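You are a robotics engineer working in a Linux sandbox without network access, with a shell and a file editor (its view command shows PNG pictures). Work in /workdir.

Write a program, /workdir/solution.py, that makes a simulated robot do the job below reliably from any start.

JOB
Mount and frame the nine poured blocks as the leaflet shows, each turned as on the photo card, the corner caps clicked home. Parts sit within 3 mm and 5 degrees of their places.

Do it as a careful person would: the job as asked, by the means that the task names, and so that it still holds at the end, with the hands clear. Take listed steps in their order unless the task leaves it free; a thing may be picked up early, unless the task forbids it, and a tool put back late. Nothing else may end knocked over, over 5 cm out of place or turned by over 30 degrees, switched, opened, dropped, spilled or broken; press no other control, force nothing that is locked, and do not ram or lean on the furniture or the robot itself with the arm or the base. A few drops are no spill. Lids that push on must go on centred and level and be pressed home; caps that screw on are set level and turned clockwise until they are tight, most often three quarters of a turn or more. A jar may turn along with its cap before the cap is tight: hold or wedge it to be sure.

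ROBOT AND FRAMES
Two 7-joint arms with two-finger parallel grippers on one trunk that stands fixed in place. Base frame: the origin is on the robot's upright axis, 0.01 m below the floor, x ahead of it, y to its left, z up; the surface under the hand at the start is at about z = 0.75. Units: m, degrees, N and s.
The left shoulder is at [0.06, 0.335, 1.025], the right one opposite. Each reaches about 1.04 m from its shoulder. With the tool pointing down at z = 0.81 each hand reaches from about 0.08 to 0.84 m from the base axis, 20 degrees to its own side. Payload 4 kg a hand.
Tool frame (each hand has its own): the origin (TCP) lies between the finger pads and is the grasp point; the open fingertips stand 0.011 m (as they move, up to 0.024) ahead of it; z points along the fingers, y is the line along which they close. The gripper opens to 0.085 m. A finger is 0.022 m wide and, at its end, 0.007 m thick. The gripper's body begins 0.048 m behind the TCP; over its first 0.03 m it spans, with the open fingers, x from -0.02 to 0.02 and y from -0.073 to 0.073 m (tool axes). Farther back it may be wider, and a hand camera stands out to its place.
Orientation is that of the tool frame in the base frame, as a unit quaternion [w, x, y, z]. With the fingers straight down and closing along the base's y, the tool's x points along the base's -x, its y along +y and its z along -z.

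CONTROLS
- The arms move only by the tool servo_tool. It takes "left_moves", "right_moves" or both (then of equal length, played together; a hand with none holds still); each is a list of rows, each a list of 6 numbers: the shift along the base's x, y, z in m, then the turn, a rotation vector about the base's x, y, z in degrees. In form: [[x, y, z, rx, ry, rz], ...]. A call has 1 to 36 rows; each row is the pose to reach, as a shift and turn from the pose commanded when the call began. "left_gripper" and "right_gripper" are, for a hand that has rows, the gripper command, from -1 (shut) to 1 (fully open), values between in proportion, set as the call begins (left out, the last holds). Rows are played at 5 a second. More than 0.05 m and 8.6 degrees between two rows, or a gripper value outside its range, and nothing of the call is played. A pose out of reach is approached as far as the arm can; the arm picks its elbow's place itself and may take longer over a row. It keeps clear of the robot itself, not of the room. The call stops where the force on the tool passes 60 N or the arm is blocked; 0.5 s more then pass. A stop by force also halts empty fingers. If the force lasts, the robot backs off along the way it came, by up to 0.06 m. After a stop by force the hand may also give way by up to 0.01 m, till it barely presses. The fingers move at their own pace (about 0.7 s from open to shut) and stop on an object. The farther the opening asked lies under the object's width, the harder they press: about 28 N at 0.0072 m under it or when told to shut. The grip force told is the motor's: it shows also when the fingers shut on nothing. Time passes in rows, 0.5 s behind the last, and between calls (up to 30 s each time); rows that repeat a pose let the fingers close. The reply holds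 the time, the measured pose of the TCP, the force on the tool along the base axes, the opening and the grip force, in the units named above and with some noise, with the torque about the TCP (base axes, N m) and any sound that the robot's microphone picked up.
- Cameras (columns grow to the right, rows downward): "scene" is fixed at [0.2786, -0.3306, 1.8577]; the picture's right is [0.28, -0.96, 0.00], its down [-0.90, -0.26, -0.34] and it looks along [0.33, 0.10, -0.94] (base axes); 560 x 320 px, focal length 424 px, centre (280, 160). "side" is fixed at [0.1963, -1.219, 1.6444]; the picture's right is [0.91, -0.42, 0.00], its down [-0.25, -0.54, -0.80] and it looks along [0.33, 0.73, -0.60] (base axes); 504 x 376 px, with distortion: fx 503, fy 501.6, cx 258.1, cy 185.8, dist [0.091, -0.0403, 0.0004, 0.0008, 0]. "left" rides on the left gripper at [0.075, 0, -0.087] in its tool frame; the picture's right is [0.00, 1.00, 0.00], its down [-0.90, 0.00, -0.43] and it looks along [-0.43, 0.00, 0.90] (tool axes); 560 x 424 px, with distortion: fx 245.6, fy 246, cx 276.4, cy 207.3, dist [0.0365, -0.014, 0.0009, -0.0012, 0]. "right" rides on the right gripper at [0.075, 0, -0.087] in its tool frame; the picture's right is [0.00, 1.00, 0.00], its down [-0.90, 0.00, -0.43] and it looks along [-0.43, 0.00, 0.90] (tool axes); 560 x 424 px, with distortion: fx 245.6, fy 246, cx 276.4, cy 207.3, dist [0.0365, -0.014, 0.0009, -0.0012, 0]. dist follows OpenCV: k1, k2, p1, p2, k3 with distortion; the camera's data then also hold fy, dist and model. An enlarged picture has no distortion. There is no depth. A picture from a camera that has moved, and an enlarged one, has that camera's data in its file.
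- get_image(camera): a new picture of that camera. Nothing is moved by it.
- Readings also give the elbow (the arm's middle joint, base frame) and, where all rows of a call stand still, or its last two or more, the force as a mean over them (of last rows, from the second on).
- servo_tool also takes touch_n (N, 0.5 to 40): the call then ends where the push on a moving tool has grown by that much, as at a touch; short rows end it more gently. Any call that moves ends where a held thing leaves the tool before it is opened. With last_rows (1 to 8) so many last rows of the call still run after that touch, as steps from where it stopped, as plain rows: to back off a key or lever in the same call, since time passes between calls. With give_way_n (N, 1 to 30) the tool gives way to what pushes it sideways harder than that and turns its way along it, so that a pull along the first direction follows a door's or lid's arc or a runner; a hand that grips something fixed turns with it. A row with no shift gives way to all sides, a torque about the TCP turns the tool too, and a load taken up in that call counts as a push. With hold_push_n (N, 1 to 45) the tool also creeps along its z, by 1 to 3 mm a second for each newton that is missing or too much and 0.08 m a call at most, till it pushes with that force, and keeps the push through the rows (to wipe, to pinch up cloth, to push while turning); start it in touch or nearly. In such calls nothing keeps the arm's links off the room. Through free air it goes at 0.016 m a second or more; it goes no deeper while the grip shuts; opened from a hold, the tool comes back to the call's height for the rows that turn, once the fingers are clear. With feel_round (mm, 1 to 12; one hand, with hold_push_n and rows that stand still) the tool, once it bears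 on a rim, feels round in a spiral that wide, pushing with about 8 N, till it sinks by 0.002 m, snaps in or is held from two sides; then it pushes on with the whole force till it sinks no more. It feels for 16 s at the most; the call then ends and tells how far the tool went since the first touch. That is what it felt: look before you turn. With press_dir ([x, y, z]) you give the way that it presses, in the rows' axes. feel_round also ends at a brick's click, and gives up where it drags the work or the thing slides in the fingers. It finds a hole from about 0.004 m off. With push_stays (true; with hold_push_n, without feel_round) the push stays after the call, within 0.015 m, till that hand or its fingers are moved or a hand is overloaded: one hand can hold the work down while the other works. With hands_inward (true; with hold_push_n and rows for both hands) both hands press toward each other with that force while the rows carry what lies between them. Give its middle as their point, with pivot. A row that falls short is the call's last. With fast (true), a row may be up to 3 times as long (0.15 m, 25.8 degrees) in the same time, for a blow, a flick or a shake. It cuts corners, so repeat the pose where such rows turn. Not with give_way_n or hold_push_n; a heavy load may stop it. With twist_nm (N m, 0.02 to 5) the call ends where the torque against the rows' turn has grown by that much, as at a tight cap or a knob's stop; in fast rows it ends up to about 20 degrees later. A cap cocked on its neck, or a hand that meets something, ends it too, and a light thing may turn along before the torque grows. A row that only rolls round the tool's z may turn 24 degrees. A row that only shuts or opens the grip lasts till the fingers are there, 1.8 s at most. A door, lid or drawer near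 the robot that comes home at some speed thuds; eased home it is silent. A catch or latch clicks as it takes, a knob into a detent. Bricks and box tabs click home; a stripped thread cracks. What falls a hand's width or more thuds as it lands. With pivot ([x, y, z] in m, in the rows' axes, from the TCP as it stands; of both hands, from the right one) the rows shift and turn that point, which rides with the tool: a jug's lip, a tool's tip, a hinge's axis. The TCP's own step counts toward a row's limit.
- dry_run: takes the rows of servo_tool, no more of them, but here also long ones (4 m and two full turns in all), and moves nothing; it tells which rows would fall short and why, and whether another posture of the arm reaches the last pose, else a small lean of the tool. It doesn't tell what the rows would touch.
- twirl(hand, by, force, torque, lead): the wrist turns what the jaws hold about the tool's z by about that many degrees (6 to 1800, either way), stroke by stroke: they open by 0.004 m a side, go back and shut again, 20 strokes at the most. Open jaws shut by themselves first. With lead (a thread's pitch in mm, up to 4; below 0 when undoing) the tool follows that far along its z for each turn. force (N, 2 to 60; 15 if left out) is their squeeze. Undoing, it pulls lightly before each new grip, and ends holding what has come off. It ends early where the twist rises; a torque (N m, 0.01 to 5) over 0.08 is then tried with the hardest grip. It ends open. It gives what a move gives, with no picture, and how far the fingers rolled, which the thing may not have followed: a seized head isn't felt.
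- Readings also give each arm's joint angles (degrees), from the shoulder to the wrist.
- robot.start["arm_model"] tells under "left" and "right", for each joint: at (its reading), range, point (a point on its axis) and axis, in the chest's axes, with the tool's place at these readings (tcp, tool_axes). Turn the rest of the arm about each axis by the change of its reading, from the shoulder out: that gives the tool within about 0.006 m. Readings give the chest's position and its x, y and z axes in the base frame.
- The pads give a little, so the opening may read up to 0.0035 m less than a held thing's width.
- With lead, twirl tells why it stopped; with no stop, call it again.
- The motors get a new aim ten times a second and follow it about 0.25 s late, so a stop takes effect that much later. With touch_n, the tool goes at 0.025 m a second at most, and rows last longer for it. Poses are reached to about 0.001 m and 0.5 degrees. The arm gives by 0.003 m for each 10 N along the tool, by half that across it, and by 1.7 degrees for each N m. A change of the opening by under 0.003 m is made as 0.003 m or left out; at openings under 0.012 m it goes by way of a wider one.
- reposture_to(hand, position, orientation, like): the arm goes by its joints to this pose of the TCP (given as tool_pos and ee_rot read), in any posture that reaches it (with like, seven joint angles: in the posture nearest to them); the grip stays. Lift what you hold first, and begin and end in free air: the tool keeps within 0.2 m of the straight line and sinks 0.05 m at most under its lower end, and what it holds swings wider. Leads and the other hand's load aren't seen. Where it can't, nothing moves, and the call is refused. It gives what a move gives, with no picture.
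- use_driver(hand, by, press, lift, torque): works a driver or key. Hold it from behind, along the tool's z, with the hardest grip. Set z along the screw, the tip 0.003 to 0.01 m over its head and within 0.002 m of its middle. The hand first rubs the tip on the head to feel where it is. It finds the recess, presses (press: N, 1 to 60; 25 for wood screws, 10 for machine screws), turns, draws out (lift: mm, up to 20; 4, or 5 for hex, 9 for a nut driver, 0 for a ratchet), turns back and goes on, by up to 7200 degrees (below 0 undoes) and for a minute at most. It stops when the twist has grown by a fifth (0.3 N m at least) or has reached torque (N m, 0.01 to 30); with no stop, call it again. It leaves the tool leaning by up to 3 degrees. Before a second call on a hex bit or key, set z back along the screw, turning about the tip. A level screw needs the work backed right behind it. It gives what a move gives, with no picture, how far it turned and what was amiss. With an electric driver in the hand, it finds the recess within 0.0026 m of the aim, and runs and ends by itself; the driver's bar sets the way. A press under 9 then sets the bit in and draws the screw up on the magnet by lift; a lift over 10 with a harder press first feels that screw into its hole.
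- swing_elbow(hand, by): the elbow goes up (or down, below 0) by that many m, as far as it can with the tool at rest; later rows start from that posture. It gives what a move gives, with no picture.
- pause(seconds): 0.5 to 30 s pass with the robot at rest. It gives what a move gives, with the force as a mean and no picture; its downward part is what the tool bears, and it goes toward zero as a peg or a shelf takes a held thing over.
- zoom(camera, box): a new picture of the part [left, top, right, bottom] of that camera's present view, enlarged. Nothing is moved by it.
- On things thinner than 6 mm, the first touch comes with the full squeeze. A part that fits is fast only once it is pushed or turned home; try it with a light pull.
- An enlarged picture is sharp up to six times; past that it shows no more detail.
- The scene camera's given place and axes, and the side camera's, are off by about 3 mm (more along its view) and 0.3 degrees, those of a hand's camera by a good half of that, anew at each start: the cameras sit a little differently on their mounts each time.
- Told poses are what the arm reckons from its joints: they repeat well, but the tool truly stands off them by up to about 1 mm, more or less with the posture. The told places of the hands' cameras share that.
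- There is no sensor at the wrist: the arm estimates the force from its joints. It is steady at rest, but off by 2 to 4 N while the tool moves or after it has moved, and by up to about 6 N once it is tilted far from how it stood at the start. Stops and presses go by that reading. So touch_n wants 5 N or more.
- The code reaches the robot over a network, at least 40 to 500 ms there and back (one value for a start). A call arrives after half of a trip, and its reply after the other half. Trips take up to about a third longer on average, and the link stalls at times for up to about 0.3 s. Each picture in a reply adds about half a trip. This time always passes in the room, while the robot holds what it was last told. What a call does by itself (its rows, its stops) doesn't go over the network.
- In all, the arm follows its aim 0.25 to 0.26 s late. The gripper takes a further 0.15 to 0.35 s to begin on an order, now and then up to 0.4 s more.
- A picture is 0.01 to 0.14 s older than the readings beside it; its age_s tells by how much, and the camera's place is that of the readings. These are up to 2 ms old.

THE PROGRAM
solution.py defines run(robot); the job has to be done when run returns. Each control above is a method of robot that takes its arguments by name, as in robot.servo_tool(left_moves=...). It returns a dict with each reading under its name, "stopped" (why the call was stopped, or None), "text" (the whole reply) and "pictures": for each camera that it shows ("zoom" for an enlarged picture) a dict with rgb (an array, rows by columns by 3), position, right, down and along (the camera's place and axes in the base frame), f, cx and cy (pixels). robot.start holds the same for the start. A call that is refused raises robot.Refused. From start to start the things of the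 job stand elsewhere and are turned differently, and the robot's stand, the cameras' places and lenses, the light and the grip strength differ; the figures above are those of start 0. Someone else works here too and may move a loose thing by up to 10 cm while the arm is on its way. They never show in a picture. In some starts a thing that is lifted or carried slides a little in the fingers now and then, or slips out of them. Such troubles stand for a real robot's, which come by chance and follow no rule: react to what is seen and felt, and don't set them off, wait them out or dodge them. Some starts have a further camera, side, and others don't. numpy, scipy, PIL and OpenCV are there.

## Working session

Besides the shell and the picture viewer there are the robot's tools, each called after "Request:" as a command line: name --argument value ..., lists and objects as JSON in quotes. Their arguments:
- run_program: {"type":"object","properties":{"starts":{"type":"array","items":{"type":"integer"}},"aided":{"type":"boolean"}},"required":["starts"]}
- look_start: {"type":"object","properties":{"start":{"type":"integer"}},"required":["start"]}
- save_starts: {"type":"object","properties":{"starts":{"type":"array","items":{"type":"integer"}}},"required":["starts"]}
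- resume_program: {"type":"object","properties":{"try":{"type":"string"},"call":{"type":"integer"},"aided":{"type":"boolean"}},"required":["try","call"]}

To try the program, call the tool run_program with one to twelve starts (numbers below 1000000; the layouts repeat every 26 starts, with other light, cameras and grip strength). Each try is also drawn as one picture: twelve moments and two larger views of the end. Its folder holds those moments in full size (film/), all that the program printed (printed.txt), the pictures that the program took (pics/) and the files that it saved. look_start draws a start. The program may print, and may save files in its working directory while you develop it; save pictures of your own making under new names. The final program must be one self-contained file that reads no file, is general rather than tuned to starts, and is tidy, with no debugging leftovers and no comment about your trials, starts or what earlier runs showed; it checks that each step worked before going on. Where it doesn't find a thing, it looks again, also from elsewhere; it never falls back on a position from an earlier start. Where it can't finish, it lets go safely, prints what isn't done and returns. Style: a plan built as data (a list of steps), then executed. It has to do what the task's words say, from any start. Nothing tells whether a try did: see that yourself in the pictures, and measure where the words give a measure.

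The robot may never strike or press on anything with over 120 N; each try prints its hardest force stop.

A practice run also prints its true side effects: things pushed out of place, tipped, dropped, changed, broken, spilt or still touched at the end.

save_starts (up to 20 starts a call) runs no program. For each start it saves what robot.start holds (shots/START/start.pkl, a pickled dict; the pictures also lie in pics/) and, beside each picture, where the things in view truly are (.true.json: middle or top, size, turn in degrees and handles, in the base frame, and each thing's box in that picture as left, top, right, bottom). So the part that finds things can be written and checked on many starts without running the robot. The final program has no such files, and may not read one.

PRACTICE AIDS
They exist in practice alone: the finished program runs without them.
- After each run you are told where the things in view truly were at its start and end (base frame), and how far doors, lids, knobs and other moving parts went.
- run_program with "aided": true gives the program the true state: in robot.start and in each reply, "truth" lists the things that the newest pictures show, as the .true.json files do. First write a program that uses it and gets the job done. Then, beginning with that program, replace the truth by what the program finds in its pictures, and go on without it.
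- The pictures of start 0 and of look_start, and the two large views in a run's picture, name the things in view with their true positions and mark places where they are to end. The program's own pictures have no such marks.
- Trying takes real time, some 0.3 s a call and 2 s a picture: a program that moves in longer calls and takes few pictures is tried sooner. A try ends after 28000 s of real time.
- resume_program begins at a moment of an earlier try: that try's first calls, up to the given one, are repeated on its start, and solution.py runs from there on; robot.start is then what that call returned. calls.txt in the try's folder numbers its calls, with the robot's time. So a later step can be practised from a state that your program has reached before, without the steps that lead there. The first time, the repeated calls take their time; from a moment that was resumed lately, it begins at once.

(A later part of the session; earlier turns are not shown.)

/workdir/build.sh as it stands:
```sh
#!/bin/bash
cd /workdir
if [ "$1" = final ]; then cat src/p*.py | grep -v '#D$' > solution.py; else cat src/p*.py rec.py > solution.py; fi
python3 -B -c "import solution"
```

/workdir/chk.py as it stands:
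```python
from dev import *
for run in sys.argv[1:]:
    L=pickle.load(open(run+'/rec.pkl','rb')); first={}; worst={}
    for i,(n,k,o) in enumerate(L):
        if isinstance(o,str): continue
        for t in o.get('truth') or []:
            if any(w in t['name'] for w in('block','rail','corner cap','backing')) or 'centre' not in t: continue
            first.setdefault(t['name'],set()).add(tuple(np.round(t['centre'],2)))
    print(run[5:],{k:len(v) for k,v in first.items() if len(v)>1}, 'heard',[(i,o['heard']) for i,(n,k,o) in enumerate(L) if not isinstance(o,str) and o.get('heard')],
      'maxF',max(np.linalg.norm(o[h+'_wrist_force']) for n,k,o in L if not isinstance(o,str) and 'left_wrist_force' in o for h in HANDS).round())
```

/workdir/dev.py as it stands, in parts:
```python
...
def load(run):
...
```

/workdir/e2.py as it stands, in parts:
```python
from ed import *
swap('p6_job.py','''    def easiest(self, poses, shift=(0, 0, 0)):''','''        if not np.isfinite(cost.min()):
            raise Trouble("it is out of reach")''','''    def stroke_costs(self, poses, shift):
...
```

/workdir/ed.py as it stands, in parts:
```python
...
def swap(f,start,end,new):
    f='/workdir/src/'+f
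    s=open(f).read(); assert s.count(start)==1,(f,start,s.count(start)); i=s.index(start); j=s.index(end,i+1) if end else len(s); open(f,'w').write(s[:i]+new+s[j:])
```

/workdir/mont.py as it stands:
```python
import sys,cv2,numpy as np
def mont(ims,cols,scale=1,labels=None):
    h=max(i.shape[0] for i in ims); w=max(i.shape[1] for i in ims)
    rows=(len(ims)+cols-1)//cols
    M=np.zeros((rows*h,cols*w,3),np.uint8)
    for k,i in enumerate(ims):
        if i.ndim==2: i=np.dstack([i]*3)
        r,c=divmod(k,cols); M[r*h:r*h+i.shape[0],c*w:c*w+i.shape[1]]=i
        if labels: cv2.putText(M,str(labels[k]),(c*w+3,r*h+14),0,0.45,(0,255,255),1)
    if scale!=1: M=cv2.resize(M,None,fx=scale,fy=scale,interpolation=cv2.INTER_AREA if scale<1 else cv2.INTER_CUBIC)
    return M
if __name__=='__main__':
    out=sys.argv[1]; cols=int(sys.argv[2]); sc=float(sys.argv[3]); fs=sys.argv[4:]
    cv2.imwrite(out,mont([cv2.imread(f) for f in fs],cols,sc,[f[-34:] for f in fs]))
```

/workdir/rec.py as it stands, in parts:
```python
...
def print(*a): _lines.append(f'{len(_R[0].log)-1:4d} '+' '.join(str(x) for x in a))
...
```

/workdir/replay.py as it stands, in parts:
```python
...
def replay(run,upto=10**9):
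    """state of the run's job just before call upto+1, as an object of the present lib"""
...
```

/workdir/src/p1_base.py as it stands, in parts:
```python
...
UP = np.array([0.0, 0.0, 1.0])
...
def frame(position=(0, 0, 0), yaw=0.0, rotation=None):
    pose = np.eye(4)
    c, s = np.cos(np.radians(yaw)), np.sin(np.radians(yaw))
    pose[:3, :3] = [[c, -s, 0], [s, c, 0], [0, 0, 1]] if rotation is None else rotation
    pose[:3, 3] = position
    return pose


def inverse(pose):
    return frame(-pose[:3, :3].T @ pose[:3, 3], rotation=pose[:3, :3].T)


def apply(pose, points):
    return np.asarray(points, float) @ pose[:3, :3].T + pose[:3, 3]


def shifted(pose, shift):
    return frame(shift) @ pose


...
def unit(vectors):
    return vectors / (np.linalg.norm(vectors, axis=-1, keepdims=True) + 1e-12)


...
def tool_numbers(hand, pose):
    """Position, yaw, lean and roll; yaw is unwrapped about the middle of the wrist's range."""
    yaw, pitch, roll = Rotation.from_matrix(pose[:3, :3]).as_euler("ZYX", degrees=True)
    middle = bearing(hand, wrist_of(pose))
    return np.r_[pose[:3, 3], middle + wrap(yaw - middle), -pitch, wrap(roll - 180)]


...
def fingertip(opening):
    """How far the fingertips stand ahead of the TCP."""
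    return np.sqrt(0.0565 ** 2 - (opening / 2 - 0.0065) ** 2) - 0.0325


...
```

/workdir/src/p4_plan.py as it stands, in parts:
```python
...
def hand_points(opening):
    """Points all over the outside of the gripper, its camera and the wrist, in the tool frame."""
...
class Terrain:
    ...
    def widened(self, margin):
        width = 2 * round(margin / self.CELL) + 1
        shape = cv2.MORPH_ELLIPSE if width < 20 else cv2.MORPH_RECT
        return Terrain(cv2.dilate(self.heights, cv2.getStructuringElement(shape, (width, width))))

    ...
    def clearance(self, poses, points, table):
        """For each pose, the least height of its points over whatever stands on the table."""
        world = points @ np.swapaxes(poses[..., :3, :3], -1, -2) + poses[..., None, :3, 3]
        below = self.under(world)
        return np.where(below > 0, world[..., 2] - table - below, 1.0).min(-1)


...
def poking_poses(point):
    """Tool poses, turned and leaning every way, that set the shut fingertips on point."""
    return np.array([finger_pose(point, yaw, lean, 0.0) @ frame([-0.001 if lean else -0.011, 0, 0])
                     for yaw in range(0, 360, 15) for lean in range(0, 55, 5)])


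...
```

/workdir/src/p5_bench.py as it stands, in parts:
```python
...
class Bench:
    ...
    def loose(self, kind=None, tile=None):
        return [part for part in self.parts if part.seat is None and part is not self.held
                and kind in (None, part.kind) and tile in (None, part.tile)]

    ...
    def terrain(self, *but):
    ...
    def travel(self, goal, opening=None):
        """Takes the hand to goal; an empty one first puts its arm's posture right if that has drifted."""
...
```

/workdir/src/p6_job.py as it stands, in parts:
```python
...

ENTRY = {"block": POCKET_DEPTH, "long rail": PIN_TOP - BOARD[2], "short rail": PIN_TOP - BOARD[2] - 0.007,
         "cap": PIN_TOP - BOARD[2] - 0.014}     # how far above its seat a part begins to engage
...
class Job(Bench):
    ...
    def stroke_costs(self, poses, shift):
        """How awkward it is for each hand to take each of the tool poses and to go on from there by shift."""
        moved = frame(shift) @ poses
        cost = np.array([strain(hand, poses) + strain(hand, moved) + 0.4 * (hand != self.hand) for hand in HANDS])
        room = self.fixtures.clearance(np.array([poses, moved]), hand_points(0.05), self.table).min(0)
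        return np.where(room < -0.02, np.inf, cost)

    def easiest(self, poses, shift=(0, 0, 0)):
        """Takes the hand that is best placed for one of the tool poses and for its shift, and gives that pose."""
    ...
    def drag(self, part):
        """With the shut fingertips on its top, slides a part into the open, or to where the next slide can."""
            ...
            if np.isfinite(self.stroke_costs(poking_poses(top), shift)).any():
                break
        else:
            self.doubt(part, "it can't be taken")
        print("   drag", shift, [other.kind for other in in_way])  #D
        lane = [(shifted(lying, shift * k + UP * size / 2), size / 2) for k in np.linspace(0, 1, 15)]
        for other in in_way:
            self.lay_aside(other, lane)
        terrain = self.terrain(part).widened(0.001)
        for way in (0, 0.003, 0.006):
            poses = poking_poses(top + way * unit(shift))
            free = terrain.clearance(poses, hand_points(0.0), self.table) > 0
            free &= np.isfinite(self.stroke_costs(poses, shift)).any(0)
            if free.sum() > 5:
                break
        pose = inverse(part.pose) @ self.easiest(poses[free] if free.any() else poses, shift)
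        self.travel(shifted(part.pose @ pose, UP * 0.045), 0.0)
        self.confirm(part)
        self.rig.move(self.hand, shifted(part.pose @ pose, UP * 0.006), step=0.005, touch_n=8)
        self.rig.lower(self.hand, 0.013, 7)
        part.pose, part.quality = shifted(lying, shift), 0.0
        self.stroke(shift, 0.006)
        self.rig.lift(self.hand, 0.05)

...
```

```bash
cd /workdir && python3 - <<'E'
from dev import *
for run,rs in (('033_start247',[(367,372),(385,390),(450,455),(474,479)]),('028_start221',[(354,359)])):
  L=pickle.load(open('runs/'+run+'/rec.pkl','rb'))
  for a,b in rs:
    for k in range(a,b+1):
        n,kw,o=L[k]
        if n!='servo_tool': continue
        w,x,y,z=o['left_ee_rot']; T=frame(o['left_tool_pos'],rotation=Rotation.from_quat([x,y,z,w]).as_matrix())
        print(k,len(kw['left_moves']),np.round(kw['left_moves'][-1][:3],3),'tip',apply(T,[-.011,0,fingertip(0)]).round(4).tolist(),tool_numbers('left',T)[3:5].round(),o['left_wrist_force'],(o['stopped'] or '')[:17])
    print()
E
```

```text
367 8 [-0.     0.    -0.039] tip [0.915, 0.2962, 0.7635] [15. 30.] [0.6, -0.5, -0.1] 
368 15 [ 0.     0.    -0.013] tip [0.9162, 0.2956, 0.7585] [15. 30.] [0.8, -2.1, 1.1] stopped in row 14
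369 5 [ 0.     0.    -0.006] tip [0.9161, 0.2966, 0.7588] [15. 30.] [-0.5, -0.9, 6.0] 
370 36 [-0.134  0.018  0.   ] tip [0.7818, 0.3139, 0.7527] [15. 30.] [1.3, -0.4, 0.3] 
371 1 [0. 0. 0.] tip [0.7817, 0.314, 0.7524] [15. 30.] [1.4, -0.4, 0.2] 
372 3 [-0.  0. -0.] tip [0.7818, 0.3139, 0.7526] [15. 30.] [1.3, -0.4, 0.3] 

385 8 [-0.    -0.    -0.039] tip [0.9194, 0.2958, 0.7643] [-15.  30.] [1.4, 0.4, 0.3] 
386 15 [ 0.     0.    -0.013] tip [0.9206, 0.2959, 0.7585] [-15.  30.] [1.9, -1.5, 1.1] stopped in row 15
387 5 [ 0.     0.    -0.006] tip [0.9211, 0.2958, 0.7585] [-15.  30.] [-0.9, -1.1, 6.6] 
388 36 [-0.132  0.029  0.   ] tip [0.789, 0.325, 0.7524] [-15.  30.] [1.9, -0.5, 0.7] 
389 1 [0. 0. 0.] tip [0.789, 0.3249, 0.7521] [-15.  30.] [1.8, -0.5, 0.7] 
390 3 [ 0.001 -0.    -0.   ] tip [0.7903, 0.3249, 0.7519] [-15.  30.] [1.4, -0.2, 0.9] 

451 8 [ 0.    -0.    -0.039] tip [0.9347, 0.2921, 0.7638] [ 0. 35.] [0.6, -0.6, 1.2] 
452 15 [ 0.     0.    -0.013] tip [0.9353, 0.2925, 0.7586] [ 0. 36.] [-0.6, -1.0, 6.8] 
453 5 [ 0.     0.    -0.006] tip [0.9362, 0.2921, 0.7585] [ 0. 36.] [-2.4, -1.4, 11.6] 
454 15 [-0.045  0.006  0.   ] tip [0.8957, 0.2983, 0.7586] [ 0. 36.] [4.7, 0.1, 10.0] 
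455 7 [ 0.005 -0.     0.013] tip [0.8948, 0.298, 0.7588] [ 0. 36.] [1.3, -0.1, 0.3] 

474 8 [-0.    -0.    -0.039] tip [0.8957, 0.3001, 0.7645] [ 0. 25.] [0.1, -0.8, 1.3] 
475 15 [ 0.     0.    -0.013] tip [0.8966, 0.2984, 0.7586] [ 0. 25.] [-0.2, -1.6, 1.7] stopped in row 15
476 5 [ 0.     0.    -0.006] tip [0.8979, 0.299, 0.7584] [-0. 25.] [-2.5, -1.1, 7.6] 
477 36 [-0.134 -0.018  0.   ] tip [0.7635, 0.2817, 0.7527] [ 0. 25.] [1.3, -1.0, -0.2] 
478 1 [0. 0. 0.] tip [0.7634, 0.2818, 0.7524] [-0. 25.] [1.3, -1.1, -0.2] 
479 3 [ 0.001  0.    -0.   ] tip [0.765, 0.2816, 0.752] [ 0. 25.] [0.1, -1.0, -0.3] 

354 8 [ 0.     0.    -0.039] tip [0.9221, 0.2942, 0.7545] [15. 30.] [-1.9, 0.6, -0.2] 
355 15 [ 0.     0.    -0.013] tip [0.9217, 0.2949, 0.7413] [15. 30.] [-0.7, 0.3, -0.7] 
356 5 [ 0.     0.    -0.006] tip [0.9222, 0.2949, 0.7353] [15. 30.] [-1.7, 1.0, 0.1] 
357 36 [-0.135  0.     0.   ] tip [0.7871, 0.2944, 0.7355] [15. 30.] [-0.8, 0.1, -0.8] 
358 1 [0. 0. 0.] tip [0.7872, 0.2945, 0.7355] [15. 30.] [-0.9, 0.0, -0.9] 
359 3 [ 0. -0. -0.] tip [0.7872, 0.2945, 0.7355] [15. 30.] [-0.8, 0.0, -0.7] 
```

```bash
cd /workdir && python3 - <<'E'
from ed import *
swap('p6_job.py','''        terrain = self.terrain(part).widened(0.001)
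        for way in (0, 0.003, 0.006):''','''        self.travel(shifted(part.pose @ pose, UP * 0.045), 0.0)''','''        terrain = self.terrain(part).widened(0.001)
        for way, least_room in ((0, 0), (0.003, 0), (0.006, 0), (0, -np.inf)):      # the middle holds best
            poses = poking_poses(top + way * unit(shift))
            poses = poses[terrain.clearance(poses, hand_points(0.0), self.table) > least_room]
            if np.isfinite(self.stroke_costs(poses, shift)).any():
                break
        pose = inverse(part.pose) @ self.easiest(poses, shift)
''')
E
sed -n '/    def drag/,/    def stroke(/p' src/p6_job.py
cat > t42.py <<'E'
from replay import *
import time
j=replay('runs/031_start237',388)
print(j.stroke_costs(np.zeros((0,4,4)),np.array([.1,0,0])).shape)
r=[p for p in j.loose('short rail') if p.turned][0]
j.use=lambda h:print('use',h)
def tr(g,o=None): print('travel',apply(g,[-.011,0,.024]),tool_numbers('right',g)); raise SystemError
j.travel=tr
try: j.drag(r)
except SystemError: pass
j=replay('runs/033_start247',381)
r=j.loose('short rail')[0]; print(r.pose[:3,3])
j.use=lambda h:print('use',h); j.travel=tr
try: j.drag(r)
except SystemError: pass
E
timeout 570 python3 t42.py 2>&1 | tail
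```

```text
    def drag(self, part):
        """With the shut fingertips on its top, slides a part into the open, or to where the next slide can."""
        size, lying = SIZE[part.kind], frame([*part.pose[:2, 3], self.table], yaw_of(part.pose))
        solid = self.terrain(*self.loose())
        roomy, footprint, options = solid.widened(0.02), apply(lying, underside(size, -0.003, 0.01)), []
        for turn, length, later in itertools.product(range(0, 360, 5), np.arange(0.03, 0.31, 0.015), (0.0, 0.12)):
            shift, next_shift = length * frame(yaw=yaw_of(self.board) + turn)[:3, 0], np.array([-later, 0, 0])
            swept = footprint + np.vstack([np.linspace(0, shift, 20)[2:], shift + next_shift])[:, None]
            effort = strains(part.kind, [shifted(lying, shift + next_shift)], 0.015).min()
            if effort < 3 and not solid.under(swept).any() and not roomy.under(swept[-1]).any():
                in_way = [other for other in self.loose() if other is not part
                          and (other.covers(swept[4:], 0.012) or other.covers(swept[-1], 0.03))]
                options.append((effort + 20 * length + 50 * later + len(in_way), turn, length, shift, in_way))
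        top = apply(part.pose, UP * part.corners(pose=np.eye(4)).max(0))
        for *_, shift, in_way in sorted(options):
            if np.isfinite(self.stroke_costs(poking_poses(top), shift)).any():
                break
        else:
            self.doubt(part, "it can't be taken")
        print("   drag", shift, [other.kind for other in in_way])  #D
        lane = [(shifted(lying, shift * k + UP * size / 2), size / 2) for k in np.linspace(0, 1, 15)]
        for other in in_way:
            self.lay_aside(other, lane)
        terrain = self.terrain(part).widened(0.001)
        for way, least_room in ((0, 0), (0.003, 0), (0.006, 0), (0, -np.inf)):      # the middle holds best
            poses = poking_poses(top + way * unit(shift))
            poses = poses[terrain.clearance(poses, hand_points(0.0), self.table) > least_room]
            if np.isfinite(self.stroke_costs(poses, shift)).any():
                break
        pose = inverse(part.pose) @ self.easiest(poses, shift)
        self.travel(shifted(part.pose @ pose, UP * 0.045), 0.0)
        self.confirm(part)
        self.rig.move(self.hand, shifted(part.pose @ pose, UP * 0.006), step=0.005, touch_n=8)
        self.rig.lower(self.hand, 0.013, 7)
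        part.pose, part.quality = shifted(lying, shift), 0.0
        self.stroke(shift, 0.006)
        self.rig.lift(self.hand, 0.05)

    def stroke(self, shift, depth):
(2, 0)
   drag [-0.0577 -0.2638  0.    ] []
use right
travel [ 0.8121 -0.1373  0.7906] [ 0.8142 -0.1368  0.8169 15.     20.      0.    ]
[0.9263 0.2947 0.7447]
   drag [-0.1318  0.0292  0.    ] []
use left
travel [0.9256 0.2948 0.8029] [  0.9232   0.2955   0.8292 -15.      30.       0.    ]
```

```bash
cd /workdir && sed -n 508,545p runs/032_start250/calls.txt | cut -c1-140; ./build.sh
```

```text
508 1153.7 s servo_tool
509 1155.5 s servo_tool
510 1159.1 s servo_tool
511 1160.3 s servo_tool
512 1161.5 s servo_tool
513 1162.7 s servo_tool
514 1163.9 s servo_tool
515 1165.1 s servo_tool
516 1166.3 s servo_tool
517 1167.5 s servo_tool
518 1168.7 s servo_tool
519 1169.9 s servo_tool
520 1171.1 s servo_tool
521 1172.3 s servo_tool
522 1174.0 s servo_tool
523 1176.2 s servo_tool
524 1178.5 s servo_tool
525 1178.6 s zoom
526 1181.1 s servo_tool
527 1182.9 s servo_tool
528 1186.4 s servo_tool
529 1187.6 s servo_tool
530 1188.8 s servo_tool
531 1190.0 s servo_tool
532 1191.2 s servo_tool
533 1192.4 s servo_tool
534 1193.6 s servo_tool
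535 1194.8 s servo_tool
536 1196.0 s servo_tool
537 1197.2 s servo_tool
538 1198.4 s servo_tool
539 1201.4 s servo_tool
540 1207.3 s servo_tool
541 1207.4 s zoom
542 1208.7 s servo_tool
543 1210.9 s servo_tool
544 1213.5 s servo_tool
545 1214.3 s servo_tool
```

Request:
run_program --starts '[273,254,255,256,257,258,259,260]'

```text
start 273: the program ran to its end; ended at 1245 s after 539 calls; force stops 0; side effects: none; picture: runs/034_start273/film.png
truly, at the start (base frame, m): backing board middle [0.722, -0.05, 0.762], turned -87.0 degrees; purple poured block middle [0.697, -0.331, 0.753], turned -40.0 degrees; pink poured block middle [0.626, -0.526, 0.753], turned -127.0 degrees; red poured block middle [0.853, -0.436, 0.753], turned -15.0 degrees; blue poured block middle [0.829, -0.292, 0.753], turned 21.0 degrees; white poured block middle [0.532, -0.384, 0.753], turned -158.0 degrees; orange poured block middle [0.645, -0.249, 0.753], turned -101.0 degrees; teal poured block middle [0.497, -0.274, 0.753], turned 65.0 degrees; green poured block middle [0.676, -0.41, 0.753], turned 122.0 degrees; yellow poured block middle [0.717, -0.5, 0.753], turned -121.0 degrees; long frame rail middle [0.737, 0.114, 0.751], turned -1.0 degrees; short frame rail middle [0.732, 0.183, 0.751], turned -3.0 degrees; long frame rail middle [0.73, 0.227, 0.751], turned -2.0 degrees; short frame rail middle [0.923, 0.295, 0.751], turned -111.0 degrees; corner cap middle [0.782, 0.286, 0.75], turned 48.0 degrees; corner cap middle [0.741, 0.339, 0.75], turned -83.0 degrees
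truly, at the end (base frame, m): backing board middle [0.65, -0.052, 0.762], turned -87.0 degrees; purple poured block middle [0.698, 0.012, 0.764], turned -87.0 degrees; pink poured block middle [0.701, -0.049, 0.764], turned -87.0 degrees; red poured block middle [0.703, -0.112, 0.764], turned -87.0 degrees; blue poured block middle [0.635, 0.008, 0.764], turned -87.0 degrees; white poured block middle [0.639, -0.053, 0.764], turned -87.0 degrees; orange poured block middle [0.641, -0.114, 0.764], turned -87.0 degrees; teal poured block middle [0.574, 0.006, 0.764], turned -87.0 degrees; green poured block middle [0.577, -0.055, 0.764], turned -87.0 degrees; yellow poured block middle [0.58, -0.117, 0.764], turned -87.0 degrees; long frame rail middle [0.633, 0.055, 0.766], turned 3.0 degrees; short frame rail middle [0.756, -0.047, 0.766], turned 93.0 degrees; long frame rail middle [0.643, -0.161, 0.766], turned 3.0 degrees; short frame rail middle [0.52, -0.059, 0.766], turned 93.0 degrees; corner cap middle [0.761, -0.155, 0.779], turned -36.0 degrees; corner cap middle [0.515, 0.049, 0.779], turned -111.0 degrees
  95 top left block: the fingers didn't close on it
 539 The picture is mounted and framed.

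start 254: the program ran to its end; ended at 990 s after 465 calls; force stops 0; side effects: none; picture: runs/034_start254/film.png
truly, at the start (base frame, m): backing board middle [0.66, 0.064, 0.754], turned -82.0 degrees; purple poured block middle [0.721, -0.36, 0.745], turned -142.0 degrees; pink poured block middle [0.802, -0.336, 0.745], turned -113.0 degrees; red poured block middle [0.362, -0.042, 0.745], turned -140.0 degrees; blue poured block middle [0.635, -0.336, 0.745], turned 105.0 degrees; white poured block middle [0.529, -0.374, 0.745], turned 86.0 degrees; orange poured block middle [0.767, -0.189, 0.745], turned 122.0 degrees; teal poured block middle [0.585, -0.156, 0.745], turned -83.0 degrees; green poured block middle [0.674, -0.214, 0.745], turned 39.0 degrees; yellow poured block middle [0.582, -0.258, 0.745], turned -154.0 degrees; long frame rail middle [0.588, 0.219, 0.743], turned -173.0 degrees; short frame rail middle [0.601, 0.299, 0.743], turned 6.0 degrees; long frame rail middle [0.621, 0.34, 0.743], turned 4.0 degrees; short frame rail middle [0.601, 0.406, 0.743], turned 15.0 degrees; corner cap middle [0.461, 0.247, 0.742], turned 74.0 degrees; corner cap middle [0.843, 0.481, 0.742], turned -7.0 degrees
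truly, at the end (base frame, m): backing board middle [0.66, 0.065, 0.754], turned -82.0 degrees; purple poured block middle [0.702, 0.132, 0.756], turned -82.0 degrees; pink poured block middle [0.711, 0.072, 0.756], turned -82.0 degrees; red poured block middle [0.719, 0.01, 0.756], turned -82.0 degrees; blue poured block middle [0.641, 0.124, 0.756], turned -82.0 degrees; white poured block middle [0.649, 0.064, 0.756], turned -82.0 degrees; orange poured block middle [0.657, 0.002, 0.756], turned -82.0 degrees; teal poured block middle [0.579, 0.116, 0.756], turned -82.0 degrees; green poured block middle [0.587, 0.054, 0.756], turned -82.0 degrees; yellow poured block middle [0.596, -0.006, 0.756], turned -82.0 degrees; long frame rail middle [0.634, 0.17, 0.758], turned -172.0 degrees; short frame rail middle [0.766, 0.08, 0.758], turned 98.0 degrees; long frame rail middle [0.664, -0.044, 0.758], turned 8.0 degrees; short frame rail middle [0.532, 0.046, 0.758], turned -82.0 degrees; corner cap middle [0.751, 0.186, 0.771], turned 152.0 degrees; corner cap middle [0.547, -0.06, 0.771], turned -30.0 degrees
 465 The picture is mounted and framed.

start 255: the program ran to its end; ended at 995 s after 503 calls; force stops 0; side effects: none; picture: runs/034_start255/film.png
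truly, at the start (base frame, m): backing board middle [0.693, 0.003, 0.756], turned -93.0 degrees; purple poured block middle [0.781, -0.33, 0.747], turned 47.0 degrees; pink poured block middle [0.836, -0.427, 0.747], turned 49.0 degrees; red poured block middle [0.495, -0.147, 0.747], turned -4.0 degrees; blue poured block middle [0.88, -0.173, 0.747], turned -59.0 degrees; white poured block middle [0.564, -0.321, 0.747], turned 51.0 degrees; orange poured block middle [0.727, -0.167, 0.747], turned -76.0 degrees; teal poured block middle [0.745, -0.243, 0.747], turned -164.0 degrees; green poured block middle [0.659, -0.375, 0.747], turned -167.0 degrees; yellow poured block middle [0.627, -0.244, 0.747], turned -98.0 degrees; long frame rail middle [0.686, 0.161, 0.745], turned 1.0 degrees; short frame rail middle [0.729, 0.242, 0.745], turned 9.0 degrees; long frame rail middle [0.73, 0.288, 0.745], turned 2.0 degrees; short frame rail middle [0.731, 0.339, 0.745], turned 2.0 degrees; corner cap middle [0.889, 0.268, 0.744], turned 124.0 degrees; corner cap middle [0.51, 0.457, 0.744], turned 92.0 degrees
truly, at the end (base frame, m): backing board middle [0.656, 0.004, 0.756], turned -93.0 degrees; purple poured block middle [0.71, 0.064, 0.758], turned -92.0 degrees; pink poured block middle [0.707, 0.002, 0.758], turned -93.0 degrees; red poured block middle [0.704, -0.06, 0.758], turned -93.0 degrees; blue poured block middle [0.647, 0.066, 0.758], turned -92.0 degrees; white poured block middle [0.646, 0.005, 0.758], turned -93.0 degrees; orange poured block middle [0.642, -0.057, 0.758], turned -93.0 degrees; teal poured block middle [0.586, 0.07, 0.758], turned -93.0 degrees; green poured block middle [0.584, 0.008, 0.758], turned -93.0 degrees; yellow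 poured block middle [0.581, -0.055, 0.758], turned -93.0 degrees; long frame rail middle [0.65, 0.112, 0.76], turned -3.0 degrees; short frame rail middle [0.763, -0.001, 0.76], turned 87.0 degrees; long frame rail middle [0.64, -0.104, 0.76], turned -3.0 degrees; short frame rail middle [0.526, 0.01, 0.76], turned -93.0 degrees; corner cap middle [0.532, 0.118, 0.773], turned 41.0 degrees; corner cap middle [0.522, -0.098, 0.773], turned 37.0 degrees
 503 The picture is mounted and framed.

start 256: the program ran to its end; ended at 1032 s after 512 calls; force stops 0; side effects: none; picture: runs/034_start256/film.png
truly, at the start (base frame, m): backing board middle [0.667, -0.189, 0.749], turned -99.0 degrees; purple poured block middle [0.553, -0.642, 0.74], turned -103.0 degrees; pink poured block middle [0.495, -0.45, 0.74], turned -24.0 degrees; red poured block middle [0.426, -0.319, 0.74], turned -142.0 degrees; blue poured block middle [0.733, -0.519, 0.74], turned 42.0 degrees; white poured block middle [0.682, -0.622, 0.74], turned 133.0 degrees; orange poured block middle [0.582, -0.399, 0.74], turned 13.0 degrees; teal poured block middle [0.603, -0.501, 0.74], turned 16.0 degrees; green poured block middle [0.722, -0.384, 0.74], turned 14.0 degrees; yellow poured block middle [0.512, -0.556, 0.74], turned 127.0 degrees; long frame rail middle [0.706, -0.015, 0.738], turned -10.0 degrees; short frame rail middle [0.861, 0.236, 0.738], turned 8.0 degrees; long frame rail middle [0.829, 0.057, 0.738], turned -10.0 degrees; short frame rail middle [0.446, 0.092, 0.738], turned 20.0 degrees; corner cap middle [0.51, -0.034, 0.737], turned 39.0 degrees; corner cap middle [0.908, 0.132, 0.737], turned 176.0 degrees
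truly, at the end (base frame, m): backing board middle [0.689, -0.192, 0.749], turned -99.0 degrees; purple poured block middle [0.749, -0.138, 0.751], turned -99.0 degrees; pink poured block middle [0.739, -0.2, 0.751], turned -99.0 degrees; red poured block middle [0.73, -0.26, 0.751], turned -99.0 degrees; blue poured block middle [0.687, -0.129, 0.751], turned -99.0 degrees; white poured block middle [0.678, -0.19, 0.751], turned -99.0 degrees; orange poured block middle [0.668, -0.25, 0.751], turned -99.0 degrees; teal poured block middle [0.627, -0.119, 0.751], turned -99.0 degrees; green poured block middle [0.617, -0.18, 0.751], turned -99.0 degrees; yellow poured block middle [0.607, -0.241, 0.751], turned -99.0 degrees; long frame rail middle [0.695, -0.083, 0.753], turned -9.0 degrees; short frame rail middle [0.56, -0.171, 0.753], turned -99.0 degrees; long frame rail middle [0.661, -0.297, 0.753], turned -9.0 degrees; short frame rail middle [0.794, -0.208, 0.753], turned -99.0 degrees; corner cap middle [0.811, -0.102, 0.766], turned 74.0 degrees; corner cap middle [0.544, -0.278, 0.766], turned 171.0 degrees
  46 calibrate the left camera: the board isn't where it was
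 512 The picture is mounted and framed.

start 257: the program ran to its end; ended at 1011 s after 485 calls; force stops 0; side effects: none; picture: runs/034_start257/film.png
truly, at the start (base frame, m): backing board middle [0.633, 0.069, 0.761], turned -88.0 degrees; purple poured block middle [0.769, -0.344, 0.752], turned 59.0 degrees; pink poured block middle [0.73, -0.236, 0.752], turned -103.0 degrees; red poured block middle [0.773, -0.119, 0.752], turned 134.0 degrees; blue poured block middle [0.463, -0.115, 0.752], turned -80.0 degrees; white poured block middle [0.595, -0.108, 0.752], turned -168.0 degrees; orange poured block middle [0.595, -0.222, 0.752], turned 119.0 degrees; teal poured block middle [0.372, -0.147, 0.752], turned 78.0 degrees; green poured block middle [0.548, -0.351, 0.752], turned -176.0 degrees; yellow poured block middle [0.675, -0.41, 0.752], turned -76.0 degrees; long frame rail middle [0.61, 0.236, 0.75], turned 3.0 degrees; short frame rail middle [0.636, 0.275, 0.75], turned 3.0 degrees; long frame rail middle [0.627, 0.321, 0.75], turned -1.0 degrees; short frame rail middle [0.54, 0.382, 0.75], turned -1.0 degrees; corner cap middle [0.69, 0.394, 0.749], turned -147.0 degrees; corner cap middle [0.464, 0.331, 0.749], turned -64.0 degrees
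truly, at the end (base frame, m): backing board middle [0.633, 0.069, 0.761], turned -88.0 degrees; purple poured block middle [0.682, 0.133, 0.763], turned -88.0 degrees; pink poured block middle [0.684, 0.07, 0.763], turned -88.0 degrees; red poured block middle [0.686, 0.009, 0.763], turned -88.0 degrees; blue poured block middle [0.62, 0.13, 0.763], turned -88.0 degrees; white poured block middle [0.622, 0.069, 0.763], turned -88.0 degrees; orange poured block middle [0.624, 0.007, 0.763], turned -88.0 degrees; teal poured block middle [0.558, 0.129, 0.763], turned -88.0 degrees; green poured block middle [0.56, 0.067, 0.763], turned -88.0 degrees; yellow poured block middle [0.562, 0.005, 0.763], turned -88.0 degrees; long frame rail middle [0.618, 0.176, 0.765], turned 2.0 degrees; short frame rail middle [0.74, 0.071, 0.765], turned 92.0 degrees; long frame rail middle [0.625, -0.04, 0.765], turned 2.0 degrees; short frame rail middle [0.504, 0.065, 0.765], turned -88.0 degrees; corner cap middle [0.501, 0.173, 0.778], turned -167.0 degrees; corner cap middle [0.737, 0.18, 0.778], turned -6.0 degrees
 372 top left cap: it slipped out of the fingers
 485 The picture is mounted and framed.

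start 258: the program ran to its end; ended at 1245 s after 544 calls; force stops 0; side effects: none; picture: runs/034_start258/film.png
truly, at the start (base frame, m): backing board middle [0.615, -0.107, 0.761], turned -96.0 degrees; purple poured block middle [0.376, -0.192, 0.752], turned -16.0 degrees; pink poured block middle [0.33, -0.383, 0.752], turned -172.0 degrees; red poured block middle [0.498, -0.338, 0.752], turned -100.0 degrees; blue poured block middle [0.682, -0.415, 0.752], turned -24.0 degrees; white poured block middle [0.587, -0.419, 0.752], turned 18.0 degrees; orange poured block middle [0.683, -0.317, 0.752], turned -149.0 degrees; teal poured block middle [0.475, -0.423, 0.752], turned 18.0 degrees; green poured block middle [0.685, -0.549, 0.752], turned -97.0 degrees; yellow poured block middle [0.598, -0.559, 0.752], turned 163.0 degrees; long frame rail middle [0.58, 0.069, 0.75], turned -1.0 degrees; short frame rail middle [0.5, 0.146, 0.75], turned -6.0 degrees; long frame rail middle [0.606, 0.29, 0.75], turned 10.0 degrees; short frame rail middle [0.557, 0.202, 0.75], turned 2.0 degrees; corner cap middle [0.706, 0.16, 0.749], turned 7.0 degrees; corner cap middle [0.409, -0.037, 0.749], turned -36.0 degrees
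truly, at the end (base frame, m): backing board middle [0.616, -0.107, 0.761], turned -96.0 degrees; purple poured block middle [0.672, -0.05, 0.763], turned -96.0 degrees; pink poured block middle [0.666, -0.113, 0.763], turned -96.0 degrees; red poured block middle [0.66, -0.174, 0.763], turned -96.0 degrees; blue poured block middle [0.61, -0.045, 0.763], turned -96.0 degrees; white poured block middle [0.605, -0.106, 0.763], turned -96.0 degrees; orange poured block middle [0.599, -0.168, 0.763], turned -96.0 degrees; teal poured block middle [0.549, -0.039, 0.763], turned -96.0 degrees; green poured block middle [0.543, -0.1, 0.763], turned -96.0 degrees; yellow poured block middle [0.537, -0.161, 0.763], turned -95.0 degrees; long frame rail middle [0.615, 0.001, 0.765], turned -6.0 degrees; short frame rail middle [0.722, -0.118, 0.765], turned 84.0 degrees; long frame rail middle [0.594, -0.214, 0.765], turned 174.0 degrees; short frame rail middle [0.486, -0.094, 0.765], turned -96.0 degrees; corner cap middle [0.497, 0.013, 0.778], turned 2.0 degrees; corner cap middle [0.476, -0.202, 0.778], turned -53.0 degrees
 184 middle right block: it slipped out of the fingers
 238 bottom middle block: it slipped out of the fingers
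 266 bottom right block: it slipped out of the fingers
 325 right rail: it slipped out of the fingers
 544 The picture is mounted and framed.

start 259: the program ran to its end; ended at 1065 s after 490 calls; force stops 0; side effects: none; picture: runs/034_start259/film.png
truly, at the start (base frame, m): backing board middle [0.653, -0.132, 0.752], turned -102.0 degrees; purple poured block middle [0.611, -0.473, 0.743], turned 86.0 degrees; pink poured block middle [0.73, -0.547, 0.743], turned -5.0 degrees; red poured block middle [0.62, -0.581, 0.743], turned -104.0 degrees; blue poured block middle [0.678, -0.409, 0.743], turned 48.0 degrees; white poured block middle [0.457, -0.422, 0.743], turned 150.0 degrees; orange poured block middle [0.651, -0.327, 0.743], turned -119.0 degrees; teal poured block middle [0.423, -0.203, 0.743], turned 135.0 degrees; green poured block middle [0.772, -0.336, 0.743], turned 72.0 degrees; yellow poured block middle [0.503, -0.54, 0.743], turned -142.0 degrees; long frame rail middle [0.694, 0.028, 0.741], turned -7.0 degrees; short frame rail middle [0.702, 0.069, 0.741], turned -9.0 degrees; long frame rail middle [0.738, 0.29, 0.741], turned 5.0 degrees; short frame rail middle [0.749, 0.138, 0.741], turned -23.0 degrees; corner cap middle [0.453, 0.034, 0.74], turned -18.0 degrees; corner cap middle [0.552, 0.171, 0.74], turned 142.0 degrees
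truly, at the end (base frame, m): backing board middle [0.655, -0.132, 0.752], turned -102.0 degrees; purple poured block middle [0.717, -0.082, 0.754], turned -102.0 degrees; pink poured block middle [0.705, -0.143, 0.754], turned -102.0 degrees; red poured block middle [0.692, -0.203, 0.754], turned -102.0 degrees; blue poured block middle [0.656, -0.07, 0.754], turned -102.0 degrees; white poured block middle [0.644, -0.13, 0.754], turned -102.0 degrees; orange poured block middle [0.63, -0.19, 0.754], turned -102.0 degrees; teal poured block middle [0.596, -0.056, 0.754], turned -102.0 degrees; green poured block middle [0.583, -0.116, 0.754], turned -102.0 degrees; yellow poured block middle [0.57, -0.178, 0.754], turned -102.0 degrees; long frame rail middle [0.666, -0.024, 0.756], turned -12.0 degrees; short frame rail middle [0.759, -0.155, 0.756], turned 78.0 degrees; long frame rail middle [0.621, -0.236, 0.756], turned -12.0 degrees; short frame rail middle [0.527, -0.106, 0.756], turned -102.0 degrees; corner cap middle [0.781, -0.049, 0.769], turned 18.0 degrees; corner cap middle [0.736, -0.26, 0.769], turned 102.0 degrees
 342 bottom rail: it isn't where it was
 490 The picture is mounted and framed.

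start 260: the program ran to its end; ended at 1150 s after 573 calls; force stops 0; side effects: none; picture: runs/034_start260/film.png
truly, at the start (base frame, m): backing board middle [0.519, -0.177, 0.752], turned 86.0 degrees; purple poured block middle [0.61, -0.53, 0.743], turned -1.0 degrees; pink poured block middle [0.773, -0.561, 0.743], turned 131.0 degrees; red poured block middle [0.476, -0.534, 0.743], turned 49.0 degrees; blue poured block middle [0.795, -0.428, 0.743], turned -161.0 degrees; white poured block middle [0.692, -0.442, 0.743], turned 78.0 degrees; orange poured block middle [0.737, -0.143, 0.743], turned -115.0 degrees; teal poured block middle [0.567, -0.446, 0.743], turned -105.0 degrees; green poured block middle [0.783, -0.241, 0.743], turned 161.0 degrees; yellow poured block middle [0.434, -0.349, 0.743], turned -166.0 degrees; long frame rail middle [0.64, 0.013, 0.741], turned 176.0 degrees; short frame rail middle [0.673, 0.052, 0.741], turned -1.0 degrees; long frame rail middle [0.698, 0.101, 0.741], turned -8.0 degrees; short frame rail middle [0.801, 0.169, 0.741], turned 3.0 degrees; corner cap middle [0.568, 0.303, 0.74], turned 42.0 degrees; corner cap middle [0.767, 0.293, 0.74], turned 167.0 degrees
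truly, at the end (base frame, m): backing board middle [0.52, -0.177, 0.752], turned 86.0 degrees; purple poured block middle [0.466, -0.236, 0.754], turned 86.0 degrees; pink poured block middle [0.47, -0.174, 0.754], turned 86.0 degrees; red poured block middle [0.474, -0.112, 0.754], turned 86.0 degrees; blue poured block middle [0.527, -0.239, 0.754], turned 86.0 degrees; white poured block middle [0.532, -0.178, 0.754], turned 86.0 degrees; orange poured block middle [0.535, -0.116, 0.754], turned 85.0 degrees; teal poured block middle [0.589, -0.243, 0.754], turned 86.0 degrees; green poured block middle [0.593, -0.182, 0.754], turned 86.0 degrees; yellow poured block middle [0.598, -0.12, 0.754], turned 86.0 degrees; long frame rail middle [0.525, -0.286, 0.756], turned 176.0 degrees; short frame rail middle [0.413, -0.17, 0.756], turned 86.0 degrees; long frame rail middle [0.538, -0.07, 0.756], turned -4.0 degrees; short frame rail middle [0.65, -0.186, 0.756], turned -94.0 degrees; corner cap middle [0.656, -0.078, 0.77], turned 141.0 degrees; corner cap middle [0.407, -0.278, 0.77], turned 128.0 degrees
 141 middle left block: it slipped out of the fingers
 213 bottom left block: it slipped out of the fingers
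 333 top rail: it slipped out of the fingers
 573 The picture is mounted and framed.
```

```bash
cd /workdir && python3 chk.py runs/034* | cut -c1-170; cp -r src /tmp/src_034; ./build.sh final && cp solution.py /tmp/final_b.py && awk 'length>120' solution.py | wc -l; grep -n -E "open\(|pickle|truth|#D|sleep" solution.py; tail -32 solution.py
```

```text
034_start254 {} heard [(375, 'snap'), (406, 'snap'), (433, 'snap'), (463, 'snap')] maxF 30.0
034_start255 {} heard [(416, 'snap'), (444, 'snap'), (473, 'snap'), (501, 'snap')] maxF 31.0
034_start256 {} heard [(422, 'snap'), (451, 'snap'), (482, 'snap'), (510, 'snap')] maxF 31.0
034_start257 {} heard [(401, 'snap'), (430, 'snap'), (456, 'snap'), (483, 'snap')] maxF 22.0
034_start258 {} heard [(459, 'snap'), (487, 'snap'), (516, 'snap'), (542, 'snap')] maxF 28.0
034_start259 {} heard [(399, 'snap'), (431, 'snap'), (461, 'snap'), (488, 'snap')] maxF 22.0
034_start260 {} heard [(487, 'snap'), (515, 'snap'), (542, 'snap'), (571, 'snap')] maxF 20.0
034_start273 {} heard [(450, 'snap'), (478, 'snap'), (509, 'snap'), (537, 'snap')] maxF 31.0
0
            Step("bring the board within reach", "draw_board_in")]
    plan += [mount(f"{rows[tile // 3]} {columns[tile % 3]} block", "block", pocket, tile=tile)
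             for tile, pocket in enumerate(POCKETS)]
    plan += [mount(f"{columns[1 - side]} rail", "long rail", [0, side * PIN_Y, BOARD[2]]) for side in (1, -1)]
    plan += [mount(f"{rows[1 - end]} rail", "short rail", [end * PIN_X, 0, BOARD[2]], 90) for end in (1, -1)]
    plan += [mount(f"{rows[2 * (k // 2)]} {columns[2 * (k % 2)]} cap", "cap", pin + frame_top)
             for k, pin in enumerate(PINS)]
    return plan


def carry_out(job, step, refused):
    """Tries a step till it works; tells whether it did."""
    for _ in range(step.tries):
        try:
            job.let_go()
            getattr(job, step.action)(step)
            return True
        except (Trouble, refused) as trouble:
            print(f"{step.name}: {trouble}")
    return False


def run(robot):
    job, plan = Job(robot), make_plan()
    while plan and carry_out(job, plan[0], robot.Refused):
        plan.pop(0)
    for action in (job.let_go, job.park):
        try:
            action()
        except (Trouble, robot.Refused) as trouble:
            print(f"while clearing the hands: {trouble}")
    print("Not done: " + "; ".join(step.name for step in plan) if plan else "The picture is mounted and framed.")
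```

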